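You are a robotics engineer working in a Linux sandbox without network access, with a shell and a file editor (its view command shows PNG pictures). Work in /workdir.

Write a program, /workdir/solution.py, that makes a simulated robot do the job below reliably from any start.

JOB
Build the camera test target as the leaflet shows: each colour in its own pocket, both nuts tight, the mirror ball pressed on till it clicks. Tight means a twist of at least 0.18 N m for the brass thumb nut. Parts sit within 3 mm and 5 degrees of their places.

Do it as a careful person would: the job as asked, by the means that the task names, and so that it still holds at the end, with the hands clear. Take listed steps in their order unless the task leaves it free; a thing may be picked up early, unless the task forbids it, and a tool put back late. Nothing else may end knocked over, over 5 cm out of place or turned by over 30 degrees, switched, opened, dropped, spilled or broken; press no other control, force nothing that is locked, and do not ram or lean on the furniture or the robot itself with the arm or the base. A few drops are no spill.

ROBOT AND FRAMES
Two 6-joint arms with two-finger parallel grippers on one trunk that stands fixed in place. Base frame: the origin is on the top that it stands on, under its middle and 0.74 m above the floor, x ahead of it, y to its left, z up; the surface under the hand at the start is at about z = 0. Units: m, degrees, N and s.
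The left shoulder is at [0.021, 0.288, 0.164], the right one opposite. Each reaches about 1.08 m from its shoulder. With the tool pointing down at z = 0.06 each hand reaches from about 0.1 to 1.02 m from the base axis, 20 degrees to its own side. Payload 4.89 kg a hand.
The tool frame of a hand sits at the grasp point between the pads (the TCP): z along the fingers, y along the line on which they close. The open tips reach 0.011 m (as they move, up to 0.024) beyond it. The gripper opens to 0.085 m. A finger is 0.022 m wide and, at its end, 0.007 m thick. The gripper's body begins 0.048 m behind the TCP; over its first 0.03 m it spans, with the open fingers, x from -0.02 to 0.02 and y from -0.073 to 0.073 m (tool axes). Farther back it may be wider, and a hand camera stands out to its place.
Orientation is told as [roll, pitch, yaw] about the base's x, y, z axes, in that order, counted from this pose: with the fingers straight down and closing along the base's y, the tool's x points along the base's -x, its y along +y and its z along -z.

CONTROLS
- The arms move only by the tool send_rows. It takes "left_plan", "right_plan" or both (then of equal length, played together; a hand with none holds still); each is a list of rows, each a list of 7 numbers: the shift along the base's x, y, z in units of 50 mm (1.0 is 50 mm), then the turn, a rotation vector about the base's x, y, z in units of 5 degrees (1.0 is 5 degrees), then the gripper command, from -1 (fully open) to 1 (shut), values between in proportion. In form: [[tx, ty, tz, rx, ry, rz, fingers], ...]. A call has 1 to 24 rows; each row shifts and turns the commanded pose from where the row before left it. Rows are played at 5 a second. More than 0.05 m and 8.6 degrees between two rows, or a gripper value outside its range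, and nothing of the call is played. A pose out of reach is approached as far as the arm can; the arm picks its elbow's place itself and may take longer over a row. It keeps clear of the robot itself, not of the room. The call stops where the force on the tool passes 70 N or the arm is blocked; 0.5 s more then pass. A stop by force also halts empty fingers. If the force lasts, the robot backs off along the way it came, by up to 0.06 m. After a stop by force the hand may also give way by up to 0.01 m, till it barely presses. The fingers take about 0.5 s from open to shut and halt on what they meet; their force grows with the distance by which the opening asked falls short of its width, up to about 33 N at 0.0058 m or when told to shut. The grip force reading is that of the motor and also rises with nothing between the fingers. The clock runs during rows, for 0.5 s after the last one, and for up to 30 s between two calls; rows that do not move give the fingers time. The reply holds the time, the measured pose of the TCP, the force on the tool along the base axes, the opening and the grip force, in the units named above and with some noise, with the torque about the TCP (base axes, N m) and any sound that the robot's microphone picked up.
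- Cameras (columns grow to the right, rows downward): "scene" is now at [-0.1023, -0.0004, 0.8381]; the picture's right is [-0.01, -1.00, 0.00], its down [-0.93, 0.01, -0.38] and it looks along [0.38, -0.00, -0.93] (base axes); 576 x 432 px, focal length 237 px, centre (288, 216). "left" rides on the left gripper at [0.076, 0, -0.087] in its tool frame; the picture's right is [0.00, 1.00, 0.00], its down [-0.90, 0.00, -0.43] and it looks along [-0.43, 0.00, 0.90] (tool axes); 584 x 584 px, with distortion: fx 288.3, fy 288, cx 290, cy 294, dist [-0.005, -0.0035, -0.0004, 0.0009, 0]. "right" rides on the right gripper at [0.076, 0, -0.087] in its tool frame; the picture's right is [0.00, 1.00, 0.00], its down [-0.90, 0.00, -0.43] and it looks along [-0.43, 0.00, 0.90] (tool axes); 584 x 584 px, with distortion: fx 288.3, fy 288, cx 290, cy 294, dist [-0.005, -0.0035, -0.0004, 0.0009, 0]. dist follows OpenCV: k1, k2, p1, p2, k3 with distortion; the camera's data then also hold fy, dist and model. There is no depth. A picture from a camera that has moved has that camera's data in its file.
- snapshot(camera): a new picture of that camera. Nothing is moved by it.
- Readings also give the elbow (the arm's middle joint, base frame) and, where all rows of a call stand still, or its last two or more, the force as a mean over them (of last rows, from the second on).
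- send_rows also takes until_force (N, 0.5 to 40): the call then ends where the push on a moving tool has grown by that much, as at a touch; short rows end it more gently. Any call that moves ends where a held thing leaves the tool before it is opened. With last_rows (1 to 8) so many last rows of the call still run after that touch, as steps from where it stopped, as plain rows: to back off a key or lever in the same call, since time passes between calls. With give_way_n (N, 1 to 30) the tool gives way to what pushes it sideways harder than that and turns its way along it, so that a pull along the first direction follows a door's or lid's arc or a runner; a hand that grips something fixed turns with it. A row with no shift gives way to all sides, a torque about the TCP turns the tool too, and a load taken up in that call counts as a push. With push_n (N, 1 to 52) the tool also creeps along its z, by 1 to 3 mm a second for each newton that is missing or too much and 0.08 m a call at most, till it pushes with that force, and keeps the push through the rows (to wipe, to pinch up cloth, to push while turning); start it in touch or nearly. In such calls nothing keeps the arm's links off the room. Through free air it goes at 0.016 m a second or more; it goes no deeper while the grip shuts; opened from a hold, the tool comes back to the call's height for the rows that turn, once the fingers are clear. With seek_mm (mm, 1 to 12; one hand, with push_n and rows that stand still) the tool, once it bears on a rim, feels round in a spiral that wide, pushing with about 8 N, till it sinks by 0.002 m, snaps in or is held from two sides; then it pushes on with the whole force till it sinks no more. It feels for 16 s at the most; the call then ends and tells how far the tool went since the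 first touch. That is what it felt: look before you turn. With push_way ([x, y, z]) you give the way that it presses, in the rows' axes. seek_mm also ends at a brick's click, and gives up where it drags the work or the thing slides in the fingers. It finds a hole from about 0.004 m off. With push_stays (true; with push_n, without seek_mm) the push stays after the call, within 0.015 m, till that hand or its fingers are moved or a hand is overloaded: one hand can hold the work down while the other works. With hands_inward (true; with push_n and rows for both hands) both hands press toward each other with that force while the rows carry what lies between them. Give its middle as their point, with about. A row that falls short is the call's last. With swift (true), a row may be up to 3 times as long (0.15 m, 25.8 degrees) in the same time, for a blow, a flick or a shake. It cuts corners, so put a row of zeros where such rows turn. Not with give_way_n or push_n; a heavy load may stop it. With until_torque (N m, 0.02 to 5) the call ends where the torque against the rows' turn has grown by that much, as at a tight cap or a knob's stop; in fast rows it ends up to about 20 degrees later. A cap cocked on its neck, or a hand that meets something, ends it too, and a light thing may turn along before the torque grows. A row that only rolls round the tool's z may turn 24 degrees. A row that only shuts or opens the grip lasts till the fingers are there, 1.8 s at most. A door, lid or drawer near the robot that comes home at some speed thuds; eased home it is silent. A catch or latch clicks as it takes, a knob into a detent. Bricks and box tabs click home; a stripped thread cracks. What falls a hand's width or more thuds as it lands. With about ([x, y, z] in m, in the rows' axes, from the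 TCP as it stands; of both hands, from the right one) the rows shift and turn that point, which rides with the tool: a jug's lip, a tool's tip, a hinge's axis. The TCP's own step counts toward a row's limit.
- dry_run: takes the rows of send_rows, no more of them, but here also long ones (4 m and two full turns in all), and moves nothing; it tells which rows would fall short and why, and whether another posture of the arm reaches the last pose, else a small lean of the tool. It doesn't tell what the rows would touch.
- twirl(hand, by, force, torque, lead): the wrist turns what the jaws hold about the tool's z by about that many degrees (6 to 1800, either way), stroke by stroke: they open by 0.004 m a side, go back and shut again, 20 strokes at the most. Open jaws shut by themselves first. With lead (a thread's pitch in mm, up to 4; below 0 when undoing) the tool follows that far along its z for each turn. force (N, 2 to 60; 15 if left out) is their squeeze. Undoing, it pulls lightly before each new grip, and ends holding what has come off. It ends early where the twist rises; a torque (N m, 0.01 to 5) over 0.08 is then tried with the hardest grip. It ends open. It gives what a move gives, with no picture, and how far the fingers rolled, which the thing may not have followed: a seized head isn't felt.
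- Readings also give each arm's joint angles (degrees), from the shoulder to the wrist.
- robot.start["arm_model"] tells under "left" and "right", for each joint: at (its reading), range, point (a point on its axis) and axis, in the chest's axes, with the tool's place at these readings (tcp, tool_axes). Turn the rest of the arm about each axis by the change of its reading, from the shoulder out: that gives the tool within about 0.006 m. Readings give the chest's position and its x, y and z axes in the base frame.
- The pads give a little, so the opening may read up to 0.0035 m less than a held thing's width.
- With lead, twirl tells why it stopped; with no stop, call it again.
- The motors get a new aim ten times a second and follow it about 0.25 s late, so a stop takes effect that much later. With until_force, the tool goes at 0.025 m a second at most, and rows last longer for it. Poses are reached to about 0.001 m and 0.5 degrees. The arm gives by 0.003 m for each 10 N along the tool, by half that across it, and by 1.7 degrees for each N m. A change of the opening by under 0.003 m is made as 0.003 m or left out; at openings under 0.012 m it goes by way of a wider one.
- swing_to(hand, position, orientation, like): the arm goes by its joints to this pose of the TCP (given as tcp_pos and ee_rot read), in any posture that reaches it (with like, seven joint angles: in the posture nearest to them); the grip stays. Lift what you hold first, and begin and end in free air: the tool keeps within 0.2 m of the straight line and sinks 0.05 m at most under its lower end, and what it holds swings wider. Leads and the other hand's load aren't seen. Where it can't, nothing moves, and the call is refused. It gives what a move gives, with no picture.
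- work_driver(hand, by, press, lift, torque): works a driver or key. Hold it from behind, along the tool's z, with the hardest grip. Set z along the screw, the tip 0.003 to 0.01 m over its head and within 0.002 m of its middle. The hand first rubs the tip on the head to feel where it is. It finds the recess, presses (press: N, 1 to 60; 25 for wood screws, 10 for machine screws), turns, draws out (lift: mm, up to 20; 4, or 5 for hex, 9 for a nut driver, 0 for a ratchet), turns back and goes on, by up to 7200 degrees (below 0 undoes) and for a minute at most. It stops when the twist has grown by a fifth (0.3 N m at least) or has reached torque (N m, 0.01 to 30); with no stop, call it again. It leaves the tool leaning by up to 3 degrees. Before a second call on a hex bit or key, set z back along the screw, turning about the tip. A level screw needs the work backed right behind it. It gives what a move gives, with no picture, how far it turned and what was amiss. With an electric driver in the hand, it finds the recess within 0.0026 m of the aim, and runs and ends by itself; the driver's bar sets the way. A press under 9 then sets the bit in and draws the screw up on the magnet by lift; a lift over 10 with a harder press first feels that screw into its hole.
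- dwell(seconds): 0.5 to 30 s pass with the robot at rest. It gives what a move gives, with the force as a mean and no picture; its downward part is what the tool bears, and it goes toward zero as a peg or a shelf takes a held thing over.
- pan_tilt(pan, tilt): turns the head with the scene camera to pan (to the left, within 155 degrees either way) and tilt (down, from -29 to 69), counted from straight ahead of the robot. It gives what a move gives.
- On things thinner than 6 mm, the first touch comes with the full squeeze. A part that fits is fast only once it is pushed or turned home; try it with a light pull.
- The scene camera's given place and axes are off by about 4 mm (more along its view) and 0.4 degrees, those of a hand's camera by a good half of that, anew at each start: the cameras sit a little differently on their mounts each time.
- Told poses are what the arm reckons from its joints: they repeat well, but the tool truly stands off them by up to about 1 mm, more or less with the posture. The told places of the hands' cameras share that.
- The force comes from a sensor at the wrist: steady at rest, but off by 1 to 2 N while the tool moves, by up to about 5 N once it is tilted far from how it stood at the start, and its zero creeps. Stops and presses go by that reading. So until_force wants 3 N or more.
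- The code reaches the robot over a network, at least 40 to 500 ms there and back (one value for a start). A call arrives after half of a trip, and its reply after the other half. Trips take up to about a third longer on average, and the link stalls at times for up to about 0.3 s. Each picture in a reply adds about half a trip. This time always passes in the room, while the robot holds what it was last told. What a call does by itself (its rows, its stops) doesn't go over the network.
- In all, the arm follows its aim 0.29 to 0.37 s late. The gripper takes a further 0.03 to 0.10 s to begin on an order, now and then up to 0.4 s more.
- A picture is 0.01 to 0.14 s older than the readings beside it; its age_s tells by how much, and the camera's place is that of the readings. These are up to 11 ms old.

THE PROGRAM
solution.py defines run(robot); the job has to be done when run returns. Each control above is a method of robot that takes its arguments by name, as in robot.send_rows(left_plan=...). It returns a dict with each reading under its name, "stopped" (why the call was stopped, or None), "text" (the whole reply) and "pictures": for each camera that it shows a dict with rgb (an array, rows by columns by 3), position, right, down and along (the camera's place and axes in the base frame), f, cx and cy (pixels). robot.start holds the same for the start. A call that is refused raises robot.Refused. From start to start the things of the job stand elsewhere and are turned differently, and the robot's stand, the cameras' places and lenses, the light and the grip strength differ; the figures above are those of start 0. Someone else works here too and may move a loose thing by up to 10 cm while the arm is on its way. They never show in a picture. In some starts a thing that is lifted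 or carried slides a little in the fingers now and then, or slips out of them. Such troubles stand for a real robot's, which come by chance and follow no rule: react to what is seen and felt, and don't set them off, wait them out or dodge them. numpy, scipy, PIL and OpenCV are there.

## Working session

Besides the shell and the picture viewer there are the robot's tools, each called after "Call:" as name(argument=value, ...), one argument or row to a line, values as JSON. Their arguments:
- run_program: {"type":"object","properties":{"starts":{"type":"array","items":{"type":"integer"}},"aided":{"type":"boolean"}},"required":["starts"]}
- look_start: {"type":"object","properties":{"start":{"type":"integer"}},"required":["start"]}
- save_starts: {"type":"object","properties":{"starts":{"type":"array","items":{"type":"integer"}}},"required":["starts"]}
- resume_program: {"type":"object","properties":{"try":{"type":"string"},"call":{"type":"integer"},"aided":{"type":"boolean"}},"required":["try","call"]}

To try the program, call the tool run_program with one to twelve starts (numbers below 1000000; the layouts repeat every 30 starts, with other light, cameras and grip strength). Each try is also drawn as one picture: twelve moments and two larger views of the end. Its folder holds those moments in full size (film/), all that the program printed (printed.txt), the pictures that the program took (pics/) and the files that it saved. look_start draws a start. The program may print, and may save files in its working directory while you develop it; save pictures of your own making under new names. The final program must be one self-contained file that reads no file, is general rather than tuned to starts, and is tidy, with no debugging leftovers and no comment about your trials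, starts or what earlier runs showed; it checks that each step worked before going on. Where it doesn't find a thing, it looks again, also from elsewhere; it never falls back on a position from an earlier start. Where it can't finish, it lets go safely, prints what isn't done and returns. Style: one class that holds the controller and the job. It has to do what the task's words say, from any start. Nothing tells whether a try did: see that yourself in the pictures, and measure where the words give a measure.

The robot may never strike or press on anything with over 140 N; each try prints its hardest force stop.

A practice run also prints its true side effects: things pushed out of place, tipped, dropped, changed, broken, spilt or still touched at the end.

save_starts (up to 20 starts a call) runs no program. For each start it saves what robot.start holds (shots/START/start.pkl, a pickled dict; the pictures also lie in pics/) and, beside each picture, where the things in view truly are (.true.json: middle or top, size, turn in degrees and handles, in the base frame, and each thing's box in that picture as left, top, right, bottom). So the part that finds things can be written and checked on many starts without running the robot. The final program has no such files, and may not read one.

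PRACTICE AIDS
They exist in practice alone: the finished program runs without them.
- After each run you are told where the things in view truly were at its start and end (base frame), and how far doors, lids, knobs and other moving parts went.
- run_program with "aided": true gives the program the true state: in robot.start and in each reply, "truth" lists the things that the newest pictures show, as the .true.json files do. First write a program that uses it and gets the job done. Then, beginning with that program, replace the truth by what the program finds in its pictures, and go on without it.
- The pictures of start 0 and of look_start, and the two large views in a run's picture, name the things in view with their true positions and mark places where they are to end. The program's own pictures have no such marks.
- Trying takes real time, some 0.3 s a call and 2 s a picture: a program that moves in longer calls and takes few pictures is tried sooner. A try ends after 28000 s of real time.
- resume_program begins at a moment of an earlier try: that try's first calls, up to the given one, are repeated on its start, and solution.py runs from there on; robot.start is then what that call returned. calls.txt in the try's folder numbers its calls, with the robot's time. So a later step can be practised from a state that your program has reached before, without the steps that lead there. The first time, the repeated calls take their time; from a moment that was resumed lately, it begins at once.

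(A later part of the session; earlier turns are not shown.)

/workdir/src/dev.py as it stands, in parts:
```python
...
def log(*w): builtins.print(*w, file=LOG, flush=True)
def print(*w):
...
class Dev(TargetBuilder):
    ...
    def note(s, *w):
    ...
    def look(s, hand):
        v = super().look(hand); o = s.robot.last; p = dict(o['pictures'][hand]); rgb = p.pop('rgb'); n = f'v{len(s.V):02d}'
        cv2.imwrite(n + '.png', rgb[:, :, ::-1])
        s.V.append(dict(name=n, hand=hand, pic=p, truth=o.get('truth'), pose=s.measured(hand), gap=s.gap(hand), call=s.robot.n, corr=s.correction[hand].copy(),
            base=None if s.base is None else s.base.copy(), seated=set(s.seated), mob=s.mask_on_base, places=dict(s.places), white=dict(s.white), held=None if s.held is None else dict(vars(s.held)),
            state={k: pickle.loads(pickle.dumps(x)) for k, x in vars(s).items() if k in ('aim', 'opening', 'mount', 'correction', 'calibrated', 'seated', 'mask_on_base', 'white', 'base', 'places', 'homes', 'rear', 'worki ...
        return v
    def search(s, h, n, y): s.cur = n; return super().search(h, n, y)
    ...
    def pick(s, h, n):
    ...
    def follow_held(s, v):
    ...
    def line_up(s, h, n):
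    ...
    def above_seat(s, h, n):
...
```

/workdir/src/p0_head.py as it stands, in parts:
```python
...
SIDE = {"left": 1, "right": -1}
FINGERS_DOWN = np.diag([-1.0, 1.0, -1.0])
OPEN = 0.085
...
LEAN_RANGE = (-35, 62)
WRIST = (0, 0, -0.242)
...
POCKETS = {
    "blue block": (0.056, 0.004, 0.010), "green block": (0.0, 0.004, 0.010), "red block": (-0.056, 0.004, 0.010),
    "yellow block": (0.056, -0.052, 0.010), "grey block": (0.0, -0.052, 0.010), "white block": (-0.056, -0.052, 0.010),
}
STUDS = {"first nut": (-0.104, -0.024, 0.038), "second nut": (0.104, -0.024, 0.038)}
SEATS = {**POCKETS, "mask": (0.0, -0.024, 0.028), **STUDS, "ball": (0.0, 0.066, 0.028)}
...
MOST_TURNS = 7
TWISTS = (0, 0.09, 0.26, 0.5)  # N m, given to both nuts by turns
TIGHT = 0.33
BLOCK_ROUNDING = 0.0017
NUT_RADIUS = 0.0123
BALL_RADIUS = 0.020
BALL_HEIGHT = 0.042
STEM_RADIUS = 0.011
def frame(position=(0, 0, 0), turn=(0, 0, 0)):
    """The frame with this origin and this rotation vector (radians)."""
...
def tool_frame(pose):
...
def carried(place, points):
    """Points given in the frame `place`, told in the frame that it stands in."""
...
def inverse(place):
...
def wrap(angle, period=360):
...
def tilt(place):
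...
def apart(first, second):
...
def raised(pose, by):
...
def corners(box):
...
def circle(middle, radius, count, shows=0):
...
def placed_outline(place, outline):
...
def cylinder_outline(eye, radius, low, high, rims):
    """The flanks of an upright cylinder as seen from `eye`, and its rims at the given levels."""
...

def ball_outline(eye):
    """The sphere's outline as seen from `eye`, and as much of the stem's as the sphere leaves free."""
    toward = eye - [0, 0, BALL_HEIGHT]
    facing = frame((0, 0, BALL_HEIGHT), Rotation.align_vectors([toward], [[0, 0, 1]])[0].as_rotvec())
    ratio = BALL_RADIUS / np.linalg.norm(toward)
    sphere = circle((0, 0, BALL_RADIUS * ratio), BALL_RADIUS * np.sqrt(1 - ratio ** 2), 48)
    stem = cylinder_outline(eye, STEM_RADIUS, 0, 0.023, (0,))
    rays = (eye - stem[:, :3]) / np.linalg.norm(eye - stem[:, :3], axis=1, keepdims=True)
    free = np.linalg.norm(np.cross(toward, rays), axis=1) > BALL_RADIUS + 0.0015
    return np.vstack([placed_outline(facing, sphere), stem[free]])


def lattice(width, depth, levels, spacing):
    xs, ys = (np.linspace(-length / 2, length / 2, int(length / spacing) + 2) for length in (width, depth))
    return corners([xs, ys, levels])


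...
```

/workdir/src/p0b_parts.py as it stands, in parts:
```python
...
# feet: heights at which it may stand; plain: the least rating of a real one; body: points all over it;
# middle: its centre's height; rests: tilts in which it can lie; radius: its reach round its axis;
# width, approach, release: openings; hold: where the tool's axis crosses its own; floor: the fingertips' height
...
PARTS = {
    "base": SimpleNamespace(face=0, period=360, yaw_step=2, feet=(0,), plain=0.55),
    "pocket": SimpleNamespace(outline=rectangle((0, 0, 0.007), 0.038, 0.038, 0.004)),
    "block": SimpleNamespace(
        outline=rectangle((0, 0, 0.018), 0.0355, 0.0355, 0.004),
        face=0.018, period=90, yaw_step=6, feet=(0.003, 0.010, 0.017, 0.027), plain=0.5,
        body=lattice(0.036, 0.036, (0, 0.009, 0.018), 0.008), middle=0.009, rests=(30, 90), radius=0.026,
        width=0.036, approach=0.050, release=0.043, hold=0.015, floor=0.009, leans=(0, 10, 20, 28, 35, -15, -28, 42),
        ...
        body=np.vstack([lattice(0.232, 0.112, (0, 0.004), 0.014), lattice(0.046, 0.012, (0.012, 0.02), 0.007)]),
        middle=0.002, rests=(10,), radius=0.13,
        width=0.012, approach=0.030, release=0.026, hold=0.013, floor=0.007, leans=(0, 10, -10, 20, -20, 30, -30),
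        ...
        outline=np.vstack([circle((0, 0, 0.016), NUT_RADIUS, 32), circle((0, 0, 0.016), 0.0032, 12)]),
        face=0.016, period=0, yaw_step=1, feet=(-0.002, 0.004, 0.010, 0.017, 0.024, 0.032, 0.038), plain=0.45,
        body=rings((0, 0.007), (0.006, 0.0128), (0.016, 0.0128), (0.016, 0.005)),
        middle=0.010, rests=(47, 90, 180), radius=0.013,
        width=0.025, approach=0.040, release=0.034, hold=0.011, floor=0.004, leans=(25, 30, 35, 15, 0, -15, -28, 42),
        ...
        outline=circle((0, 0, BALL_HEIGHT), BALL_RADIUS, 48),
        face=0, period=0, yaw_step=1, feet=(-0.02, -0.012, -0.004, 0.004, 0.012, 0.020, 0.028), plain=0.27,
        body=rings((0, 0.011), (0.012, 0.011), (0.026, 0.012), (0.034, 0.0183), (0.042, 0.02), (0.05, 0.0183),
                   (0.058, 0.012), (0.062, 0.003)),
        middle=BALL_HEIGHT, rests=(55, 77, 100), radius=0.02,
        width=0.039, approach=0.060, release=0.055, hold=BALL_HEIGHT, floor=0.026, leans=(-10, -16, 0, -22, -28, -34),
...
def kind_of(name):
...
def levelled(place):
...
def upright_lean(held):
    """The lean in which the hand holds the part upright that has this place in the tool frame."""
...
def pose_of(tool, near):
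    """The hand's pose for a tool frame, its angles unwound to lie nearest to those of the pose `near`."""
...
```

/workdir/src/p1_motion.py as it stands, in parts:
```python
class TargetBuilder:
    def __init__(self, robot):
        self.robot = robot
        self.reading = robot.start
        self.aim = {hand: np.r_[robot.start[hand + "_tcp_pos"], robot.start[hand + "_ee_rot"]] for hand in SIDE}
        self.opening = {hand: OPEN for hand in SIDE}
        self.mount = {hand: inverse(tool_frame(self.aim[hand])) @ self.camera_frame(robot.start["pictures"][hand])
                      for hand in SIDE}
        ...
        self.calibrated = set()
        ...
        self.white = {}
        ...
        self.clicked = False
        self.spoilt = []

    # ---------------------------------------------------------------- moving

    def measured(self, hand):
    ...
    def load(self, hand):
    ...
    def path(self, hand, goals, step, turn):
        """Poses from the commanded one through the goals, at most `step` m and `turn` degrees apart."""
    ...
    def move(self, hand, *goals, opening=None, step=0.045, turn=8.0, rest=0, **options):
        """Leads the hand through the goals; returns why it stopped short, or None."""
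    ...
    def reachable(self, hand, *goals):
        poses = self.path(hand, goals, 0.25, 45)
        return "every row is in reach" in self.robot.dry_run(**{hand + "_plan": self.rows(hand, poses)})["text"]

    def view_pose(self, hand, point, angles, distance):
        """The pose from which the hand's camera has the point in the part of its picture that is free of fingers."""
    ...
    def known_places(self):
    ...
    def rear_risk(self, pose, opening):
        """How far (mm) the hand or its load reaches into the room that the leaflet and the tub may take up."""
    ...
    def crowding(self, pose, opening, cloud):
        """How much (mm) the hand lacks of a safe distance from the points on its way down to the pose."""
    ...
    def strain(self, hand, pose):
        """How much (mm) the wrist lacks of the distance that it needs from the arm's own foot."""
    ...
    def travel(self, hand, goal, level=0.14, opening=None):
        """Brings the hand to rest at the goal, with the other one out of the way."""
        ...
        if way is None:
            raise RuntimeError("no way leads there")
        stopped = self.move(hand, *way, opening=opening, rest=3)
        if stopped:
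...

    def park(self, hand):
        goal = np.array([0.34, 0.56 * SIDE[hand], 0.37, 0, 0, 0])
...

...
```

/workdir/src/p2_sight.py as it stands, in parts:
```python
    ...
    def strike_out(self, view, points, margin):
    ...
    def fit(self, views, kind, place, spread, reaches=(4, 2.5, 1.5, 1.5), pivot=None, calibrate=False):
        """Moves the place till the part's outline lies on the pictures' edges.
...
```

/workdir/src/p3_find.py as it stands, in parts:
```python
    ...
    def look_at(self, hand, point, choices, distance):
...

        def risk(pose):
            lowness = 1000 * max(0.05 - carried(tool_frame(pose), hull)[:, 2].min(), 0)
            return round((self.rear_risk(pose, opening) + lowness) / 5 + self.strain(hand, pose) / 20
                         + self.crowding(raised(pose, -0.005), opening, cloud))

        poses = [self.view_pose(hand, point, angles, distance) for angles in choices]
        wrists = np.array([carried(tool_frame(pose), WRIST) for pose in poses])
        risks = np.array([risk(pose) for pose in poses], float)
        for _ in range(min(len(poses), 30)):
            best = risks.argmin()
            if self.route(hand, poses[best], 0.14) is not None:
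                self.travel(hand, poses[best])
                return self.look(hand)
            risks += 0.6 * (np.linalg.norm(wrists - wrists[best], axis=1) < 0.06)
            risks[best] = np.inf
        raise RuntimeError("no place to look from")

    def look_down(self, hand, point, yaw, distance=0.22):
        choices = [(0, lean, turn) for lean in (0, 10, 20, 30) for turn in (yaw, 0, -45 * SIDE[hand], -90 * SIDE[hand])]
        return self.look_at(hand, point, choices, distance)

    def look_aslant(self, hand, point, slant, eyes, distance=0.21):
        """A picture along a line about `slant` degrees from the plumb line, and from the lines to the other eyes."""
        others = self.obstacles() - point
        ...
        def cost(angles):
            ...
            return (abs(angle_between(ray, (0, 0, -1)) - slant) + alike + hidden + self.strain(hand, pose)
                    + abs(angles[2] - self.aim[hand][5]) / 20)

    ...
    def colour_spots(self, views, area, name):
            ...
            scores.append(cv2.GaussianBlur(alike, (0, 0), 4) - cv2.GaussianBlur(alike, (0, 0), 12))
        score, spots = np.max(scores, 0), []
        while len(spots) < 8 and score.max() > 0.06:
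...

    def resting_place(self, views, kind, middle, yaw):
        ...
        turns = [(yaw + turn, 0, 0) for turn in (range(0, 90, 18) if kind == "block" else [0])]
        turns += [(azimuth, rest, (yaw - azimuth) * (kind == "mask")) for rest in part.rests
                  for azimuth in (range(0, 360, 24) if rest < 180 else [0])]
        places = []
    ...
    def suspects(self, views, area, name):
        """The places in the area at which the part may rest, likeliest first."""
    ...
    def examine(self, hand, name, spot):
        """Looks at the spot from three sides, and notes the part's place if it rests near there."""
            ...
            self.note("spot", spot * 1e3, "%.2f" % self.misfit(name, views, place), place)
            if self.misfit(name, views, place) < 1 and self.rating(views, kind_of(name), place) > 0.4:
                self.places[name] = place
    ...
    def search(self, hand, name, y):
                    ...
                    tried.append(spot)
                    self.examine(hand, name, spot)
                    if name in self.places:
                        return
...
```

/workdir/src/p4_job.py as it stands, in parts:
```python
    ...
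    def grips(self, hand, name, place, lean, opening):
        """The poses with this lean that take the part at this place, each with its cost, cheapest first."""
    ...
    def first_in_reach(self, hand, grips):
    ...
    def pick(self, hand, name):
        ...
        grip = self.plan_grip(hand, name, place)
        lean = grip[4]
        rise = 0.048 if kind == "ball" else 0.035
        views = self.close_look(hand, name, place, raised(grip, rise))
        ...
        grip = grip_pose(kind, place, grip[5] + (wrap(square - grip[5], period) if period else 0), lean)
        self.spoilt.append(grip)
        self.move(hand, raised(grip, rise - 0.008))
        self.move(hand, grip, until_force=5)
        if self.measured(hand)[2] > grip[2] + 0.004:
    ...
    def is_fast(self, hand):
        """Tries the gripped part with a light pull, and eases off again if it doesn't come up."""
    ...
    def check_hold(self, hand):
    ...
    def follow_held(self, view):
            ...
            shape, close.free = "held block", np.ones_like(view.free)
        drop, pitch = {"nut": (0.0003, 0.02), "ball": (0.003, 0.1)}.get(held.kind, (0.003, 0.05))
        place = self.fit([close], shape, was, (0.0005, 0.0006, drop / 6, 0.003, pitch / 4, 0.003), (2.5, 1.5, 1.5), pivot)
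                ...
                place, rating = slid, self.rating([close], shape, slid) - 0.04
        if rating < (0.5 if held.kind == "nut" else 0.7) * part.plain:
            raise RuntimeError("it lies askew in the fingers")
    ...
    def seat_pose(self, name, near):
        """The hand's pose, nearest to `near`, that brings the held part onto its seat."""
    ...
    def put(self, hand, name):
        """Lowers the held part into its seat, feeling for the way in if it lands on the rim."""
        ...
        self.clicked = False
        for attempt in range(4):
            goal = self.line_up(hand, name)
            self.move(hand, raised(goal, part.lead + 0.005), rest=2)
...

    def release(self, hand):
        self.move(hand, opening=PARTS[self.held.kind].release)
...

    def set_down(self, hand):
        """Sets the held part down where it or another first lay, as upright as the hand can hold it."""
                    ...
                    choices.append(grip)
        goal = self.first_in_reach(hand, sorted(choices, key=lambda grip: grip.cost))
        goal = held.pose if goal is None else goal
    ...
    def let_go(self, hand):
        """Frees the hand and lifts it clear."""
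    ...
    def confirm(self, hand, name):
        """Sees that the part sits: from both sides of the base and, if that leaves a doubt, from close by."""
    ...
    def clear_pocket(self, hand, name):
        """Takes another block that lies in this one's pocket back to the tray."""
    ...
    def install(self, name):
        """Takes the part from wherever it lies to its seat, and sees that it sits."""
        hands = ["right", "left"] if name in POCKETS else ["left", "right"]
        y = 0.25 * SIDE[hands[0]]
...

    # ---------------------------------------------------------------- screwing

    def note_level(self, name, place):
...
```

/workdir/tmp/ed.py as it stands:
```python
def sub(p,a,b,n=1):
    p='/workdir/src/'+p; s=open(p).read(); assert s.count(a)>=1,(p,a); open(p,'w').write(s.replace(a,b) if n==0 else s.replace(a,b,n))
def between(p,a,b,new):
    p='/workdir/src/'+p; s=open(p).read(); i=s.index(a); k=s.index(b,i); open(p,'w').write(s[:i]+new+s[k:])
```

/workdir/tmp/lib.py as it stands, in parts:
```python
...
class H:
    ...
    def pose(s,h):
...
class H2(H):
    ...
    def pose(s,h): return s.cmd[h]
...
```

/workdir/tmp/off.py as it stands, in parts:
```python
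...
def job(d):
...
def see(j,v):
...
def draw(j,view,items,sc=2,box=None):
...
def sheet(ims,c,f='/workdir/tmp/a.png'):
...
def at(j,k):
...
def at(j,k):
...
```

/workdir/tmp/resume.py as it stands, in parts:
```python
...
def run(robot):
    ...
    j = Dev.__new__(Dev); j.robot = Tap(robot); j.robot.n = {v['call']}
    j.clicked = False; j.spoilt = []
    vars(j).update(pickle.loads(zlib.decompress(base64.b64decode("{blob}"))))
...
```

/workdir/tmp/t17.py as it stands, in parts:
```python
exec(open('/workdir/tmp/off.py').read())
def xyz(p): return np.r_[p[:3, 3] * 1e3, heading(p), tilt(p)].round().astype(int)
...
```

View /workdir/tmp/a.png

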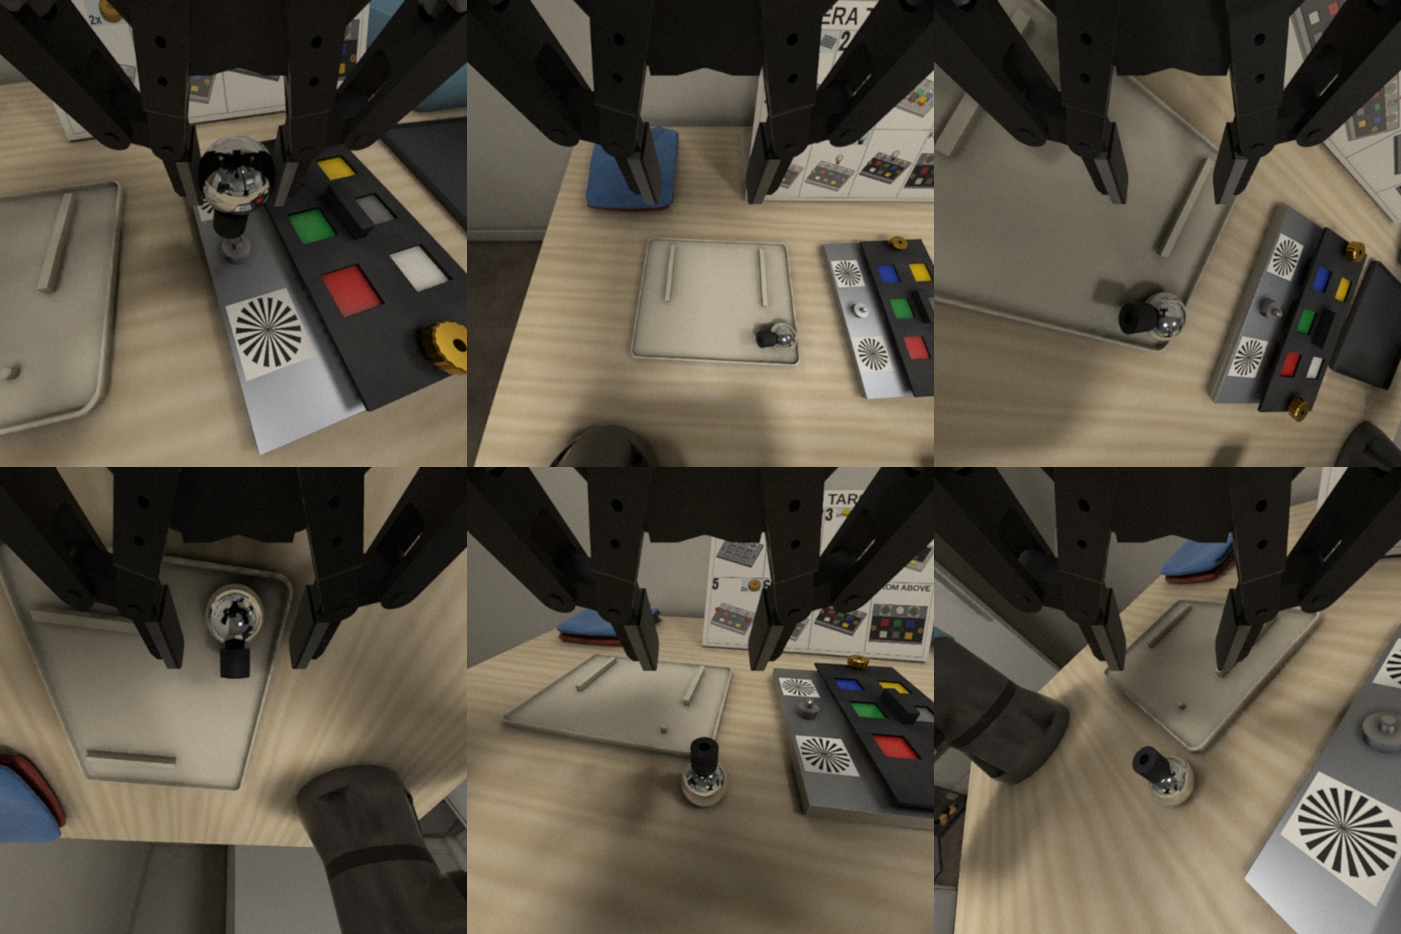

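```bash
cd /workdir && cat > tmp/e1.py <<'EOF'
exec(open('/workdir/tmp/ed.py').read())
# --- head
sub('p0_head.py','TWISTS = (0, 0.09, 0.26, 0.5)  # N m, given to both nuts by turns\nTIGHT = 0.33\n','TWISTS = (0, 0.09, 0.2, 0.5)  # N m, given to both nuts by turns\nTIGHT = 0.24  # N m; enough if the pads slip before the last twist is reached\n')
between('p0_head.py','def ball_outline(eye):','def lattice(','''def ball_outline(eye):
    """The outlines of sphere and stem as seen from `eye`, as far as neither hides the other."""
    toward = eye - [0, 0, BALL_HEIGHT]
    facing = frame((0, 0, BALL_HEIGHT), Rotation.align_vectors([toward], [[0, 0, 1]])[0].as_rotvec())
    ratio = BALL_RADIUS / np.linalg.norm(toward)
    sphere = placed_outline(facing, circle((0, 0, BALL_RADIUS * ratio), BALL_RADIUS * np.sqrt(1 - ratio ** 2), 48))
    stem = cylinder_outline(eye, STEM_RADIUS, 0, 0.02, (0,))
    if eye[2] < 0:
        crossings = [sphere[:, :2] + (eye[:2] - sphere[:, :2]) * (level - sphere[:, 2:3]) / (eye[2] - sphere[:, 2:3])
                     for level in (0, 0.007, 0.014, 0.021)]
        return np.vstack([sphere[np.linalg.norm(crossings, axis=2).min(0) > STEM_RADIUS], stem])
    rays = (eye - stem[:, :3]) / np.linalg.norm(eye - stem[:, :3], axis=1, keepdims=True)
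    return np.vstack([sphere, stem[np.linalg.norm(np.cross(toward, rays), axis=1) > BALL_RADIUS + 0.0015]])


''')
# --- parts
sub('p0b_parts.py','''# middle: its centre's height; rests: tilts in which it can lie; radius: its reach round its axis;''','''# middle: its centre's height; rests, props: tilts in which it lies on the flat, or on an edge; radius: its reach;''')
sub('p0b_parts.py','middle=0.009, rests=(30, 90),','middle=0.009, rests=(90,), props=(30,),')
sub('p0b_parts.py','middle=0.002, rests=(10,),','middle=0.002, rests=(), props=(10,),')
sub('p0b_parts.py','rests=(47, 90, 180),','rests=(47, 90, 180), props=(),')
sub('p0b_parts.py','0.032, 0.038), plain=0.45,','0.032, 0.038), plain=0.34,')
sub('p0b_parts.py','feet=(-0.02, -0.012, -0.004, 0.004, 0.012, 0.020, 0.028), plain=0.27','feet=np.arange(-0.028, 0.03, 0.008), plain=0.27')
sub('p0b_parts.py','''(0.05, 0.0183),
                   (0.058, 0.012), (0.062, 0.003)),''','''(0.05, 0.0183),
                   (0.056, 0.012)),''')
sub('p0b_parts.py','rests=(55, 77, 100),','rests=(78, 112, 180), props=(50, 145),')
# --- motion
sub('p1_motion.py','''        self.spoilt = []
''','''        self.spoilt = []
        self.chance = np.random.default_rng(0)
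''')
sub('p1_motion.py','''        poses = self.path(hand, goals, 0.25, 45)
''','''        paths = (self.path(hand, goals, 0.03 * 1.2 ** k, 6 * 1.2 ** k) for k in itertools.count())
        poses = next(poses for poses in paths if len(poses) <= 25)
''')
between('p1_motion.py','''        stopped = self.move(hand, *way, opening=opening, rest=3)''','''    def park(''','''        poses = self.path(hand, way, 0.045, 8)
        stopped = self.move(hand, *way, opening=opening, rest=3)
        if stopped:
            if "reach" in stopped:
                passed = np.linalg.norm((poses - self.aim[hand]) * [1, 1, 1, 0.005, 0.005, 0.005], axis=1).argmin()
                self.move(hand, *poses[passed::-1])
            raise RuntimeError(f"the hand stopped on its way ({stopped})")

''')
# --- find
between('p3_find.py','''        def risk(pose):
            lowness''','''    def look_down(''','''        def risk(pose):
            lowness = 1000 * max(0.05 - carried(tool_frame(pose), hull)[:, 2].min(), 0)
            danger = (self.rear_risk(pose, opening) + lowness) / 5 + self.crowding(raised(pose, -0.005), opening, cloud)
            return round(danger + self.strain(hand, pose) / 20) if danger < 4 else np.inf

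        poses = [self.view_pose(hand, point, angles, distance) for angles in choices]
        wrists = np.array([carried(tool_frame(pose), WRIST) for pose in poses])
        risks = np.array([risk(pose) for pose in poses], float)
        for _ in range(30):
            best = risks.argmin()
            if risks[best] == np.inf:
                break
            try:
                self.travel(hand, poses[best])
                return self.look(hand)
            except RuntimeError as trouble:
                if "reach" not in str(trouble):
                    raise
            risks += 0.6 * (np.linalg.norm(wrists - wrists[best], axis=1) < 0.06)
            risks[best] = np.inf
        raise RuntimeError("no place to look from is in reach")

''')
sub('p1_motion.py','raise RuntimeError("no way leads there")','raise RuntimeError("no way there is in reach")')
sub('p3_find.py','''                    + abs(angles[2] - self.aim[hand][5]) / 20)''','''                    + abs(angles[2] - self.aim[hand][5]) / 20 + self.chance.uniform(0, 3))''')
sub('p3_find.py','''        score, spots = np.max(scores, 0), []''','''        score, spots = np.max(scores, 0) * np.where(xs < self.rear + 0.02, 1, 0.3), []''')
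sub('p3_find.py','for rest in part.rests\n','for rest in part.rests + part.props\n')
sub('p3_find.py','''self.rating(views, kind_of(name), place) > 0.4:''','''self.rating(views, kind_of(name), place) > 0.34:''')
sub('p3_find.py','''                    self.examine(hand, name, spot)
''','''                    self.examine(hand if SIDE[hand] * spot[1] > -0.2 else OTHER[hand], name, spot)
''')
sub('p0_head.py','FINGERS_DOWN =','OTHER = {"left": "right", "right": "left"}\nFINGERS_DOWN =')
# --- job
sub('p4_job.py','''        lean = grip[4]
        rise =''','''        self.spoilt.append(grip)
        lean = grip[4]
        rise =''')
sub('p4_job.py','''        self.spoilt.append(grip)
        self.move(hand, raised(grip, rise - 0.008))''','''        self.move(hand, raised(grip, rise - 0.008))''')
between('p4_job.py','''        drop, pitch = {"nut"''','''        if rating < (0.5 if''','''        drop, roll, pitch = {"nut": (0.0003, 0.005, 0.02), "ball": (0.003, 0.1, 0.1)}.get(held.kind, (0.003, 0.005, 0.05))
        place = self.fit([close], shape, was, (0.0005, 0.0006, drop / 6, roll / 2, pitch / 4, 0.003), (2.5, 1.5, 1.5), pivot)
        rating = self.rating([close], shape, place)
        slides = [frame((x, 0, z)) for x, z in ((0, 0), (0.003, 0), (-0.003, 0), (0.007, 0), (-0.007, 0), (0, -1.5 * drop))]
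        if held.kind == "ball":
            slides += [frame(turn=turn) for turn in corners([np.arange(-0.36, 0.4, 0.18)] * 2 + [(0,)])]
        for slide in slides:
            guess = pivot @ slide @ inverse(pivot) @ was
            slid = self.fit([close], shape, guess, (0.003, 0.0006, drop, roll, pitch, 0.005), (8, 5, 3, 2, 1.5), pivot)
            if self.rating([close], shape, slid) > rating + 0.04:
                place, rating = slid, self.rating([close], shape, slid) - 0.04
''')
between('p4_job.py','''        for attempt in range(4):
            goal = self.line_up''','''    def release(''','''        for attempt, nudge in enumerate(NUDGES if name == "ball" else NUDGES[:1] * 4):
            goal = self.line_up(hand, name) + [*nudge, 0, 0, 0, 0]
            self.move(hand, raised(goal, part.lead + 0.005), rest=2)
            self.move(hand, raised(goal, part.lead + 0.004), rest=1)
            self.unloaded = self.load(hand)
            self.move(hand, raised(goal, -0.004), until_force=5)
            if self.is_home(hand, name):
                return
            if name in STUDS or (attempt and name != "ball"):
                self.press(hand, rest=3, push_n=9, seek_mm=4)
                if self.is_home(hand, name):
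                    return
            self.move(hand, raised(self.aim[hand], 0.015))
        raise RuntimeError("it doesn't go into its seat")

    def press(self, hand, *goals, **options):
        self.move(hand, *goals, push_way=[0, 0, -1], **options)
        self.aim[hand] = self.measured(hand)

    def is_home(self, hand, name):
        """Whether the held part has sunk in; a nut is turned to catch its thread, and the ball pressed till it clicks."""
        self.check_hold(hand)
        sunk = -0.004 < self.above_seat(hand, name) < PARTS[self.held.kind].play
        if name in STUDS:
            tool = tool_frame(self.aim[hand])
            axis = frame((tool @ self.held.place)[:3, 3])
            self.press(hand, pose_of(axis @ frame(turn=(0, 0, -0.45)) @ inverse(axis) @ tool, self.aim[hand]), turn=3, push_n=6)
            self.note("  turned %.1f" % (self.load(hand) - self.unloaded), "%.1f" % (1e3 * self.above_seat(hand, name)))
            return self.is_fast(hand)
        if name != "ball":
            return sunk
        for force in (18, 28):
            if sunk and not self.clicked:
                self.move(hand, raised(self.aim[hand], -0.014), until_force=force)
        return self.clicked

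''')
sub('p0_head.py','BLOCK_ROUNDING =','NUDGES = [(0, 0), (0, 0), (0.0015, 0), (-0.0015, 0), (0, 0.0015), (0, -0.0015)]\nBLOCK_ROUNDING =')
between('p4_job.py','''    def set_down(''','''        goal = self.first_in_reach(hand, sorted(choices''','''    def spare_places(self, name):
        """Where the part may be set down: on the floor of the trays, clear of the other parts; the mask at home."""
        if name == "mask":
            return [self.homes[name]]
        spots = [home for other, home in self.homes.items() if kind_of(other) in ("block", "nut")]
        if "mask" in self.seated:
            spots += [self.homes["mask"] @ frame((x, 0, 0.004 - self.homes["mask"][2, 3])) for x in (-0.025, 0.025)]
        return [spot for spot in spots if all(apart(spot, other) > 0.045 for other in self.known_places().values())]

    def set_down(self, hand):
        """Sets the held part down upright or, if the hand can't lean so far, in the next best way that it can lie."""
        held, part = self.held, PARTS[self.held.kind]
        leans = [wrap(upright_lean(held.place) + sign * rest) for rest in (0, *part.rests) for sign in (1, -1)]
        lean = min(leans, key=lambda lean: max(abs(lean - np.clip(lean, *LEAN_RANGE)), 7))
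        choices = []
        for spot in self.spare_places(held.name):
            for grip in self.grips(hand, held.name, levelled(spot), np.clip(lean, *LEAN_RANGE), part.release)[:3]:
                points = carried(tool_frame(grip.pose) @ held.place, np.vstack([(0, 0, part.hold), part.body]))
                grip.pose[:3] += spot[:3, 3] - [*points[0, :2], points[:, 2].min()]
                grip.cost += 20 * np.linalg.norm(grip.pose[:2] - self.aim[hand][:2]) + self.chance.uniform(0, 3)
                choices.append(grip)
''')
between('p4_job.py','''        hands = ["right", "left"] if name in POCKETS''','''    # ---------------------------------------------------------------- screwing''','''        usual = "right" if name in POCKETS else "left"
        y, crossed = 0.25 * SIDE[usual], False
        for _ in range(15):
            hand = usual
            try:
                if name not in self.places:
                    self.search(usual, name, y)
                y = self.places[name][1, 3]
                hand = usual if (SIDE[usual] * y > -0.2) != crossed else OTHER[usual]
                self.clear_pocket(hand, name)
                if self.pick(hand, name):
                    self.put(hand, name)
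                elif name in STUDS:
                    self.note_level(name, self.held.source)
                self.release(hand)
                y = self.base[1, 3]
                return self.confirm(hand, name)
            except RuntimeError as trouble:
                print(f"{name}: {trouble}")
                carrying = self.held is not None
                self.let_go(self.working)
                y = self.aim[hand][1] if carrying else y
                crossed = "reach" in str(trouble) and not crossed
                self.seated.discard(name)
                self.places.pop(name, None)
                if name in STUDS:
                    self.turns[name] = 0
                if name == "mask":
                    self.mask_on_base = None
        raise RuntimeError(f"the {name} isn't in its place")

''')
sub('dev.py',"'unloaded', 'spoilt')","'unloaded', 'spoilt', 'chance')")
EOF
python3 tmp/e1.py && python3 src/build.py && sed -i 's/j.clicked = False; j.spoilt = \[\]/j.clicked = False; j.spoilt = []; j.chance = np.random.default_rng(0)/' tmp/resume.py && cat > tmp/t1.py <<'EOF'
exec(open('/workdir/tmp/off.py').read())
j=job('runs/030_start17'); ims=[]
for k in (124,125,126,127):
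    v=at(j,k); v0=SimpleNamespace(**vars(v)); v0.free=v.free.copy(); t0=time.time()
    j.follow_held(v); p=v.tool@j.held.place
    b=[t for t in j.V[k]['truth'] if 'ball' in t['name']][0]
    print(k,carried(p,(0,0,.031))*1e3,tilt(p),'%.2f'%j.rating([v0],'ball',p),b['centre'],b['tilt'],'%.1fs'%(time.time()-t0))
    ims.append(draw(j,v0,[('ball',p)],2,150))
for ks in ((131,132,133),(140,141,142)):
    vs=[at(j,k) for k in ks]; b=[t for t in j.V[ks[0]]['truth'] if 'ball' in t['name']][0]; t0=time.time()
    ps=j.suspects(vs,np.repeat(b['centre'][:2],2)+[-.03,.03,-.03,.03],'ball')
    for p in ps: print(ks,carried(p,(0,0,.031))*1e3,tilt(p),'%.2f'%j.rating(vs,'ball',p),b['centre'],b['tilt'],'%.1fs'%(time.time()-t0))
    ims+=[draw(j,v,[('ball',ps[0])],2,150) for v in vs]
sheet(ims,4)
EOF
python3 tmp/t1.py
```

```text
124 [288.86  40.88  84.53] 8.36791558003074 0.76 [0.285, 0.042, 0.087] 6 0.3s
125 [288.96  40.92  85.06] 8.642415505256228 0.78 [0.285, 0.041, 0.087] 7 0.3s
126 [288.23  41.45  84.75] 13.104037147977168 0.73 [0.284, 0.042, 0.087] 11 0.3s
127 [286.85  43.71  87.4 ] 18.935246278775104 0.50 [0.285, 0.043, 0.093] 18 0.3s
(131, 132, 133) [246.85 179.66  26.32] 108.95426810705955 0.51 [0.246, 0.179, 0.027] 112 6.2s
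(131, 132, 133) [249.51 182.87  24.57] 82.87986173457988 0.18 [0.246, 0.179, 0.027] 112 6.2s
(131, 132, 133) [266.06 163.21  60.36] 70.87271773423484 0.15 [0.246, 0.179, 0.027] 112 6.2s
(140, 141, 142) [176.59 144.53  25.14] 179.87594562184393 0.72 [0.176, 0.144, 0.025] 180 5.7s
(140, 141, 142) [184.42 160.27  51.84] 71.30595781800962 0.13 [0.176, 0.144, 0.025] 180 5.7s
(140, 141, 142) [181.52 124.88  57.65] 67.78138347324983 0.12 [0.176, 0.144, 0.025] 180 5.7s
```

View /workdir/tmp/a.png

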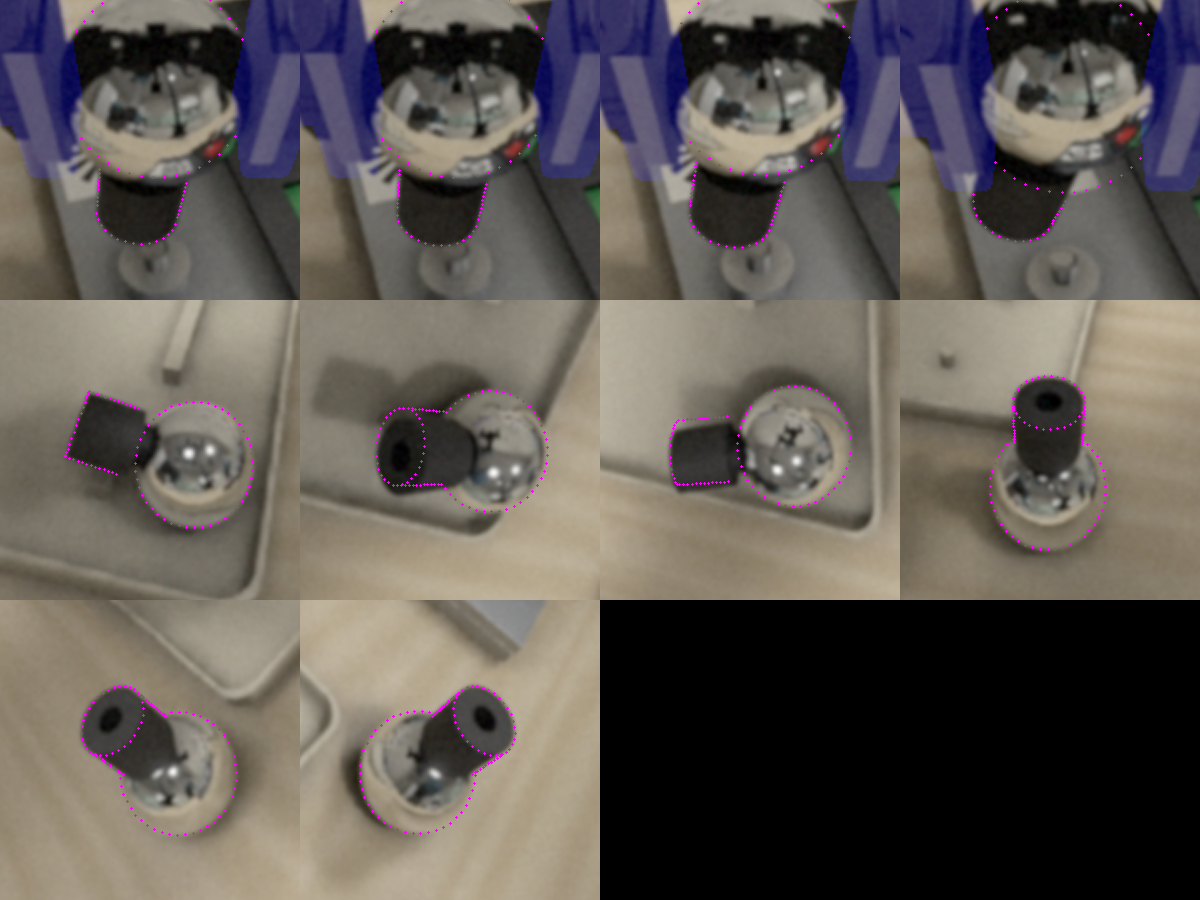

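```bash
cd /workdir && python3 - <<'EOF'
import glob,re
for f in sorted(glob.glob('runs/*/log.txt')):
    cur=None; first=False
    for l in open(f):
        if 'picked' in l: cur=re.sub(r'\s+',' ',l.split('picked')[1]).split('[')[0]; pose=re.sub(r'\s+',' ',l.split('pose')[1])[:16] if 'pose' in l else ''; first=True
        m=re.search(r'held \[([^\]]*)\] (r\S+) \[([^\]]*)\] (T.*)?',l)
        if m and first:
            first=False
            v=[float(x) for x in m.group(1).split()]
            if max(abs(v[0]),abs(v[2]))>1.8 or max(map(abs,v[3:]))>2 or (m.group(4) and int(re.search(r't(\d+)',m.group(4)).group(1))>2):
                print(f.split('/')[1],cur,pose,v,m.group(2),re.sub(r'\s+',' ',m.group(3)),m.group(4))
EOF
```

```text
016_start0  first nut left   [ 25.1 -59.9] 0 [0.5, 0.1, 3.3, -0.0, 0.0, -0.0] r0.66 213.1 122.9 62.6 -15.1 0.  T(213 123 f60 y-37 t1)
016_start1  grey block right   [20.1 5.4] 0.03 [1.6, -0.5, -0.2, -0.0, -1.3, -0.0] r0.62 202.2 -17.6 35.1 -8. 1.3 T(199 -17 f34 y-98 t6)
016_start1  ball left   [-10. -0.4] 0.0 [1.2, 0.1, -1.9, -0.0, 1.4, 0.0] r0.77 319.1 -31.2 52.9 -14.9 1.3 T(317 -31 f54 y-97 t0)
016_start3  first nut left   [ 24.9 -14.8] 0 [2.5, -0.2, -4.1, -0.0, -0.1, 0.0] r0.67 379.6 20.1 53.9 -15.2 0.  T(379 21 f58 y-83 t1)
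016_start3  first nut left   [ 25.1 -14.8] 0 [1.4, -0.1, -4.5, 0.0, -0.2, -0.0] r0.51 378.6 19.3 54.3 -15.1 0.2 T(378 20 f58 y-80 t1)
018_start4  grey block right   [27.7 -0.2] 0.0 [-1.3, 0.0, 0.9, 0.0, 2.4, -0.0] r0.77 310. -15.8 36. 9.4 2.3 T(310 -16 f35 y-80 t0)
018_start4  second nut left   [ 24.9 -15. ] 0 [0.2, 0.2, -0.0, 0.0, -0.0, 0.0] r0.46 212.5 -61.4 60.6 -15.3 0.2 T(211 -61 f58 y-83 t6)
018_start6  ball left   [-10.1 0. ] 0.0 [1.2, -0.5, -2.9, -0.1, 1.3, 0.0] r0.81 371.6 -19.5 52.3 -15.3 1.6 T(371 -19 f54 y-105 t1)
024_start10  red block right   [26.8 87.3] 0.0 [-0.5, 1.0, -1.6, 0.0, 0.6, -0.0] r0.62 275.5 34.7 33.8 -6.5 0.4 T(274 34 f35 y173 t178)
024_start10  grey block right   [ 0.1 37.6] 0.0 [-0.5, 0.6, -0.2, 0.0, 0.1, -0.0] r0.36 212.6 -13.9 34.5 -6.4 0.1 T(211 -14 f33 y174 t7)
024_start11  yellow block right   [0.1 0.8] 0.036 [0.3, -0.6, 0.5, -0.0, -2.4, 0.1] r0.80 203. -25.5 35.6 -1. 2.5 T(203 -25 f35 y-91 t1)
024_start11  white block right   [ 0.2 -10.3] 0. [-0.2, -0.6, 0.0, -0.0, -0.1, 0.0] r0.83 204.1 86.6 35. -1.1 0.2 T(205 87 f35 y89 t179)
024_start8  red block right   [ 0.1 80.8] 0.0 [-0.6, 0.0, -0.7, -0.0, 0.6, -0.0] r0.73 305.6 -35.2 34.8 -8.4 0.5 T(306 -36 f34 y-8 t178)
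024_start8  grey block right   [ 0.1 83.1] 0.0 [-1.2, 0.1, -0.5, 0.0, 1.6, -0.0] r0.69 256.8 29.1 34.5 -7.9 1.8 T(258 28 f34 y-8 t179)
024_start9  red block right   [ 10.1 115.4] 0 [0.0, 0.0, 0.0, 0.0, 0.0, 0.0] r0.19 248.4 -28.4 34.8 3.9 0.  T(247 -28 f31 y-173 t11)
027_start12  second nut left   [34.9 15.2] 0.0 [1.3, 0.3, -0.4, -0.0, -0.1, 0.0] r0.45 348.6 -32.7 58.1 -14.8 0.3 T(349 -33 f60 y-118 t3)
027_start14  grey block right   [10.1 12.5] 0.0 [5.9, -0.2, -3.1, 0.0, 0.7, -0.0] r0.41 299.8 -50.7 32.5 5.4 0.4 T(293 -51 f36 y-85 t0)
030_start17  True yellow block right   [-0.1 -3.6] 0.0 [-0.2, 0.2, -5.1, 0.0, 0.7, -0.0] r0.86 347. -74.6 30.1 3.1 0.7 T(347 -75 f30 y-87 t2)
030_start17  True grey block right   [10. 48.] 0.035 [6.4, 0.2, -2.0, 0.0, -0.3, -0.0] r0.41 297.8 -77.7 32.8 3. 0.3 T(292 -78 f35 y-87 t0)
030_start17  True ball left   [-9.9 15. ] 0.0 [0.2, 0.3, 0.3, -0.0, 0.1, 0.0] r0.32 285.2 40.6 55.6 -14.7 0.5 T(285 42 f53 y-122 t6)
030_start17  True ball right   [ 53.2 -26.9] 0 [-2.0, 0.5, -2.0, 0.1, -3.2, -0.0] r0.36 282.8 38.7 52.6 10.2 3.2 T(269 34 f62 y-68 t83)
030_start17  True ball right   [-10. 10.2] 0.0 [0.0, 0.0, 0.0, 0.0, 0.0, 0.0] r-0.08 284.7 39.3 54.2 10.1 0.1 T(286 38 f80 y-169 t171)
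030_start18  True mask left   [ 0.2 -93.2] 0. [-0.9, -0.5, -5.2, -0.0, -0.3, -0.2] r0.82 286.3 25.1 54.2 -86.1 0.7 T(287 26 f53 y-86 t0)
030_start21  True grey block right   [20. -6.5] 0.03 [0.3, 0.2, -0.9, 0.0, -3.1, 0.0] r0.74 201.8 -19.5 34.2 5.8 3.3 T(200 -20 f33 y-84 t4)
030_start21  True first nut left   [24.8 0. ] 0.02 [0.3, 0.1, -0.0, 0.0, -0.0, 0.0] r0.65 210.4 101. 58.6 -14.9 0.2 T(210 101 f56 y-83 t3)
```

```bash
cd /workdir && cat > tmp/e2.py <<'EOF'
exec(open('/workdir/tmp/ed.py').read())
between('p4_job.py','''    def follow_held(''','''    def seat_pose(''','''    def follow_held(self, view):
        """Sees how the part now lies between the fingers, and strikes it out of the picture.

        One picture tells little about distance, so the part is taken to have sunk or shifted, but not both.
        """
        held, part = self.held, PARTS[self.held.kind]
        pivot = view.tool @ held.place @ frame((0, 0, part.hold))
        shape, close = held.kind, SimpleNamespace(**vars(view))
        if held.kind == "block":
            shape, close.free = "held block", np.ones_like(view.free)
        roll, pitch = {"nut": (0.005, 0.02), "ball": (0.1, 0.1)}.get(held.kind, (0.005, 0.05))
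        sink_doubt, shift_doubt = (0.15, 0.04) if held.kind == "nut" else (0.04, 0.15)
        swings = corners([np.arange(-2, 3) * 0.18] * 2 + [[0]]) if held.kind == "ball" else [(0, y, 0) for y in (0, 0.1, -0.1)]
        guesses = [(frame(), (0.0005, 0.0006, 0.0005, roll / 4, pitch / 4, 0.003), (2.5, 1.5, 1.5), 0)]
        guesses += [(frame((0, 0, z), swing), (0.0003, 0.0006, 0.002, roll, pitch, 0.005), (6, 4, 2.5, 1.5), sink_doubt)
                    for z in (0, -0.005) for swing in swings]
        guesses += [(frame((x, 0, 0)), (0.003, 0.0006, 0.0003, roll, pitch, 0.005), (8, 5, 3, 2, 1.5), shift_doubt)
                    for x in (0, 0.003, -0.003, 0.007, -0.007)]
        places = [self.fit([close], shape, pivot @ slide @ frame((0, 0, -part.hold)), spread, reaches, pivot)
                  for slide, spread, reaches, _ in guesses]
        ratings = [self.rating([close], shape, place) - guess[-1] for place, guess in zip(places, guesses)]
        if max(ratings) < 0.15:
            raise RuntimeError("it lies askew in the fingers")
        place = places[np.argmax(ratings)]
        held.place = inverse(view.tool) @ place
        self.strike_out(view, carried(place, part.body), 4)

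''')
EOF
python3 tmp/e2.py; cat > tmp/t2.py <<'EOF'
exec(open('/workdir/tmp/off.py').read())
import collections
R=collections.defaultdict(list)
for f in sorted(glob.glob('runs/0*/views.pkl')):
    d=os.path.dirname(f)
    try: j=job(d)
    except Exception as e: continue
    last=None
    for k,v in enumerate(j.V):
        if not v.get('held') or not v.get('truth') or 'corr' not in v: continue
        key=(v['held']['name'],tuple(v['held']['pose']))
        if key==last or v['pose'][2]<.04 or v['gap']<.005: continue
        p=tool_frame(v['pose'])@v['held']['place']
        if v['base'] is None or np.linalg.norm(carried(v['base'],SEATS[v['held']['name']])[:2]-p[:2,3])>.004 or p[2,3]<SEATS[v['held']['name']][2]+.015: continue
        last=key
        if len(sys.argv)>1 and v['held']['kind'] not in sys.argv: continue
        j.correction[v['hand']]=v['corr']; j.calibrated={'left','right'}; j.held=SimpleNamespace(**v['held'])
        if 'state' in v: j.mount=v['state']['mount']
        w=see(j,v); w0=SimpleNamespace(**vars(w)); w0.free=w.free.copy(); a=j.held.place
        kk={'nut':'nut','ball':'ball','mask':'window'}.get(j.held.kind,j.held.name)
        T=[t for t in v['truth'] if kk in t['name']]
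        if not T: continue
        t=min(T,key=lambda t:np.linalg.norm(t['centre'][:2]-p[:2,3]))
        try: j.follow_held(w)
        except RuntimeError: print(d,k,j.held.name,'ASKEW',t['tilt']); continue
        h={'nut':.008,'ball':.031,'mask':.01,'block':.009}[j.held.kind]
        e=(carried(w.tool@j.held.place,(0,0,h))-t['centre'])*1e3; e0=(carried(w.tool@a,(0,0,h))-t['centre'])*1e3
        R[j.held.kind].append(np.r_[e,e0])
        if np.abs(e[:2]).max()>1.5 or np.abs(e0).max()>2.4 or j.held.kind=='ball': print(d[5:],k,j.held.name,'err',e.round(1),'prior',e0.round(1),'tilt %.1f'%tilt(w.tool@j.held.place),t['tilt'],'r%.2f'%j.rating([w0],j.held.kind,w.tool@j.held.place))
for k,r in R.items(): r=np.array(r); print(k,len(r),'mean',r.mean(0),'sd',r.std(0))
EOF
time python3 tmp/t2.py
```

```text
015_start0 18 blue block err [ 0.6  0.3 -1.1] prior [0.1 0.6 4.1] tilt 5.6 2 r0.54
015_start0 55 yellow block err [-0.4 -0.7  0.2] prior [-1.4 -0.4 -3.1] tilt 7.1 1 r0.66
015_start0 93 mask err [-0.3 -0.7  0.4] prior [ 0.1 -1.2  3. ] tilt 0.4 1 r0.82
015_start0 111 ball err [ 0.2 -1.1 -0.3] prior [-0.3 -0.7 -0.1] tilt 1.1 5 r0.64
016_start0 132 ball err [0.6 0.3 0.9] prior [0.3 0.4 0.8] tilt 0.1 0 r0.77
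016_start1 31 green block err [ 1.7 -0.7 -1.4] prior [ 1.4  0.1 -0.4] tilt 4.3 0 r0.55
016_start1 95 ball err [ 1.1 -0.   0.2] prior [0.9 0.  0.8] tilt 0.8 0 r0.72
018_start4 55 grey block err [ 1.8  1.3 -3.4] prior [1.3 0.4 0.1] tilt 6.1 0 r0.75
018_start4 86 second nut err [ 1.9 -0.4 -0.4] prior [ 2.2 -0.3 -0.3] tilt 0.1 2 r0.63
018_start4 98 second nut err [ 1.6 -0.4  0.6] prior [ 1.4 -0.6  0.6] tilt 0.2 6 r0.46
018_start4 125 second nut err [ 1.7 -0.2  0.5] prior [ 1.6 -0.2  0.6] tilt 0.1 1 r0.56
018_start4 149 second nut err [2.  0.3 0. ] prior [1.7 0.4 0.1] tilt 0.5 1 r0.57
018_start4 161 second nut err [ 1.8 -0.2  0.8] prior [ 1.6 -0.   0.8] tilt 0.1 1 r0.58
018_start4 173 second nut err [ 1.8 -0.3  0.5] prior [ 1.6 -0.3  0.6] tilt 0.1 0 r0.59
018_start5 79 first nut err [ 0.4  0.1 -2.6] prior [-0.5  0.2 -2.6] tilt 0.1 1 r0.71
018_start6 99 ball err [-0.4 -0.2  0.8] prior [-0.3  0.2  1.1] tilt 0.5 1 r0.73
024_start10 62 grey block err [ 1.6  0.1 -0.5] prior [ 1.9 -0.6 -0.3] tilt 0.1 7 r0.36
024_start8 124 ball err [-0.4 -0.8  0.3] prior [-0.8 -0.3  0.2] tilt 0.7 1 r0.72
024_start9 36 red block err [2.1 0.  1.9] prior [ 1.4 -0.4  0.8] tilt 7.0 11 r0.45
027_start12 84 second nut err [-1.3  0.9 -7.6] prior [-1.7  0.4 -2.4] tilt 5.6 3 r0.65
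030_start12 18 blue block err [ 0.6 -1.7 -0.2] prior [ 0.9 -0.8 -0.2] tilt 0.2 1 r0.65
030_start12 23 green block err [ 0.1 -1.5  0.8] prior [ 0.2 -0.6  0.7] tilt 0.2 1 r0.47
030_start12 53 white block err [-0.5 -2.   0.1] prior [-0.5 -1.1  0. ] tilt 0.4 1 r0.66
030_start17 33 yellow block err [ 0.3  0.4 -0.2] prior [0.3 0.2 5.1] tilt 0.1 2 r0.86
030_start17 124 ball err [ 0.6 -0.3 -0.1] prior [ 0.1 -1.7 -0.7] tilt 6.7 6 r0.70
030_start17 287 ball err [19.3  6.  -9.1] prior [15.7  4.6 -7.4] tilt 20.5 83 r0.40
runs/030_start17 298 ball ASKEW 171
030_start18 18 blue block err [ 1.6 -0.2 -0.4] prior [ 1.5  0.3 -0.3] tilt 0.1 0 r0.62
030_start18 61 mask err [-0.7 -0.9  0. ] prior [-0.1 -1.6  5.5] tilt 0.5 0 r0.82
030_start19 180 second nut err [ 1.7  0.1 -0.7] prior [ 1.3  0.2 -0.7] tilt 0.2 0 r0.69
030_start20 26 blue block err [ 0.8  1.7 -0.4] prior [ 1.5  0.5 -0. ] tilt 0.2 0 r0.51
030_start20 41 yellow block err [-0.3  1.6  0.2] prior [-0.   0.4  0.2] tilt 0.1 0 r0.73
030_start20 52 white block err [-0.2  1.8  1. ] prior [-0.1  0.7  0.8] tilt 0.5 1 r0.67
030_start20 64 first nut err [ 1.7 -0.2 -0.1] prior [ 1.1 -0.4 -0.2] tilt 0.1 1 r0.73
030_start20 230 first nut err [ 1.5 -0.4 -0. ] prior [ 1.5 -0.8  0. ] tilt 0.0 1 r0.61
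030_start20 242 first nut err [ 1.7  0.3 -0.7] prior [ 1.7 -0.1 -0.6] tilt 0.2 1 r0.58
030_start21 18 blue block err [1.8 0.  0. ] prior [ 1.7 -0.2  0. ] tilt 0.2 1 r0.67
030_start21 23 green block err [ 1.7  0.1 -0.8] prior [ 1.7 -0.  -0.6] tilt 0.3 0 r0.66
030_start21 36 red block err [ 1.8  0.1 -0.4] prior [ 1.7 -0.1 -0.3] tilt 0.4 0 r0.48
030_start21 41 yellow block err [ 1.8  0.  -0.1] prior [ 1.8 -0.2 -1. ] tilt 1.2 1 r0.87
030_start21 46 grey block err [ 2.5  0.5 -3. ] prior [1.5 0.2 1.1] tilt 7.1 4 r0.70
block 137 mean [ 0.41 -0.07 -0.25  0.36 -0.1  -0.01] sd [0.71 0.77 0.7  0.79 0.39 0.86]
mask 19 mean [ 0.03 -0.01  0.01 -0.07 -0.12  0.26] sd [0.45 0.64 0.33 0.41 0.63 1.51]
nut 90 mean [ 0.55 -0.11 -0.41  0.17 -0.12 -0.22] sd [0.76 0.4  1.43 0.82 0.36 0.77]
ball 7 mean [ 3.02  0.55 -1.03  2.23  0.35 -0.75] sd [6.68 2.27 3.34 5.54 1.85 2.78]
real	0m25.152s
user	0m25.004s
sys	0m0.254s
```

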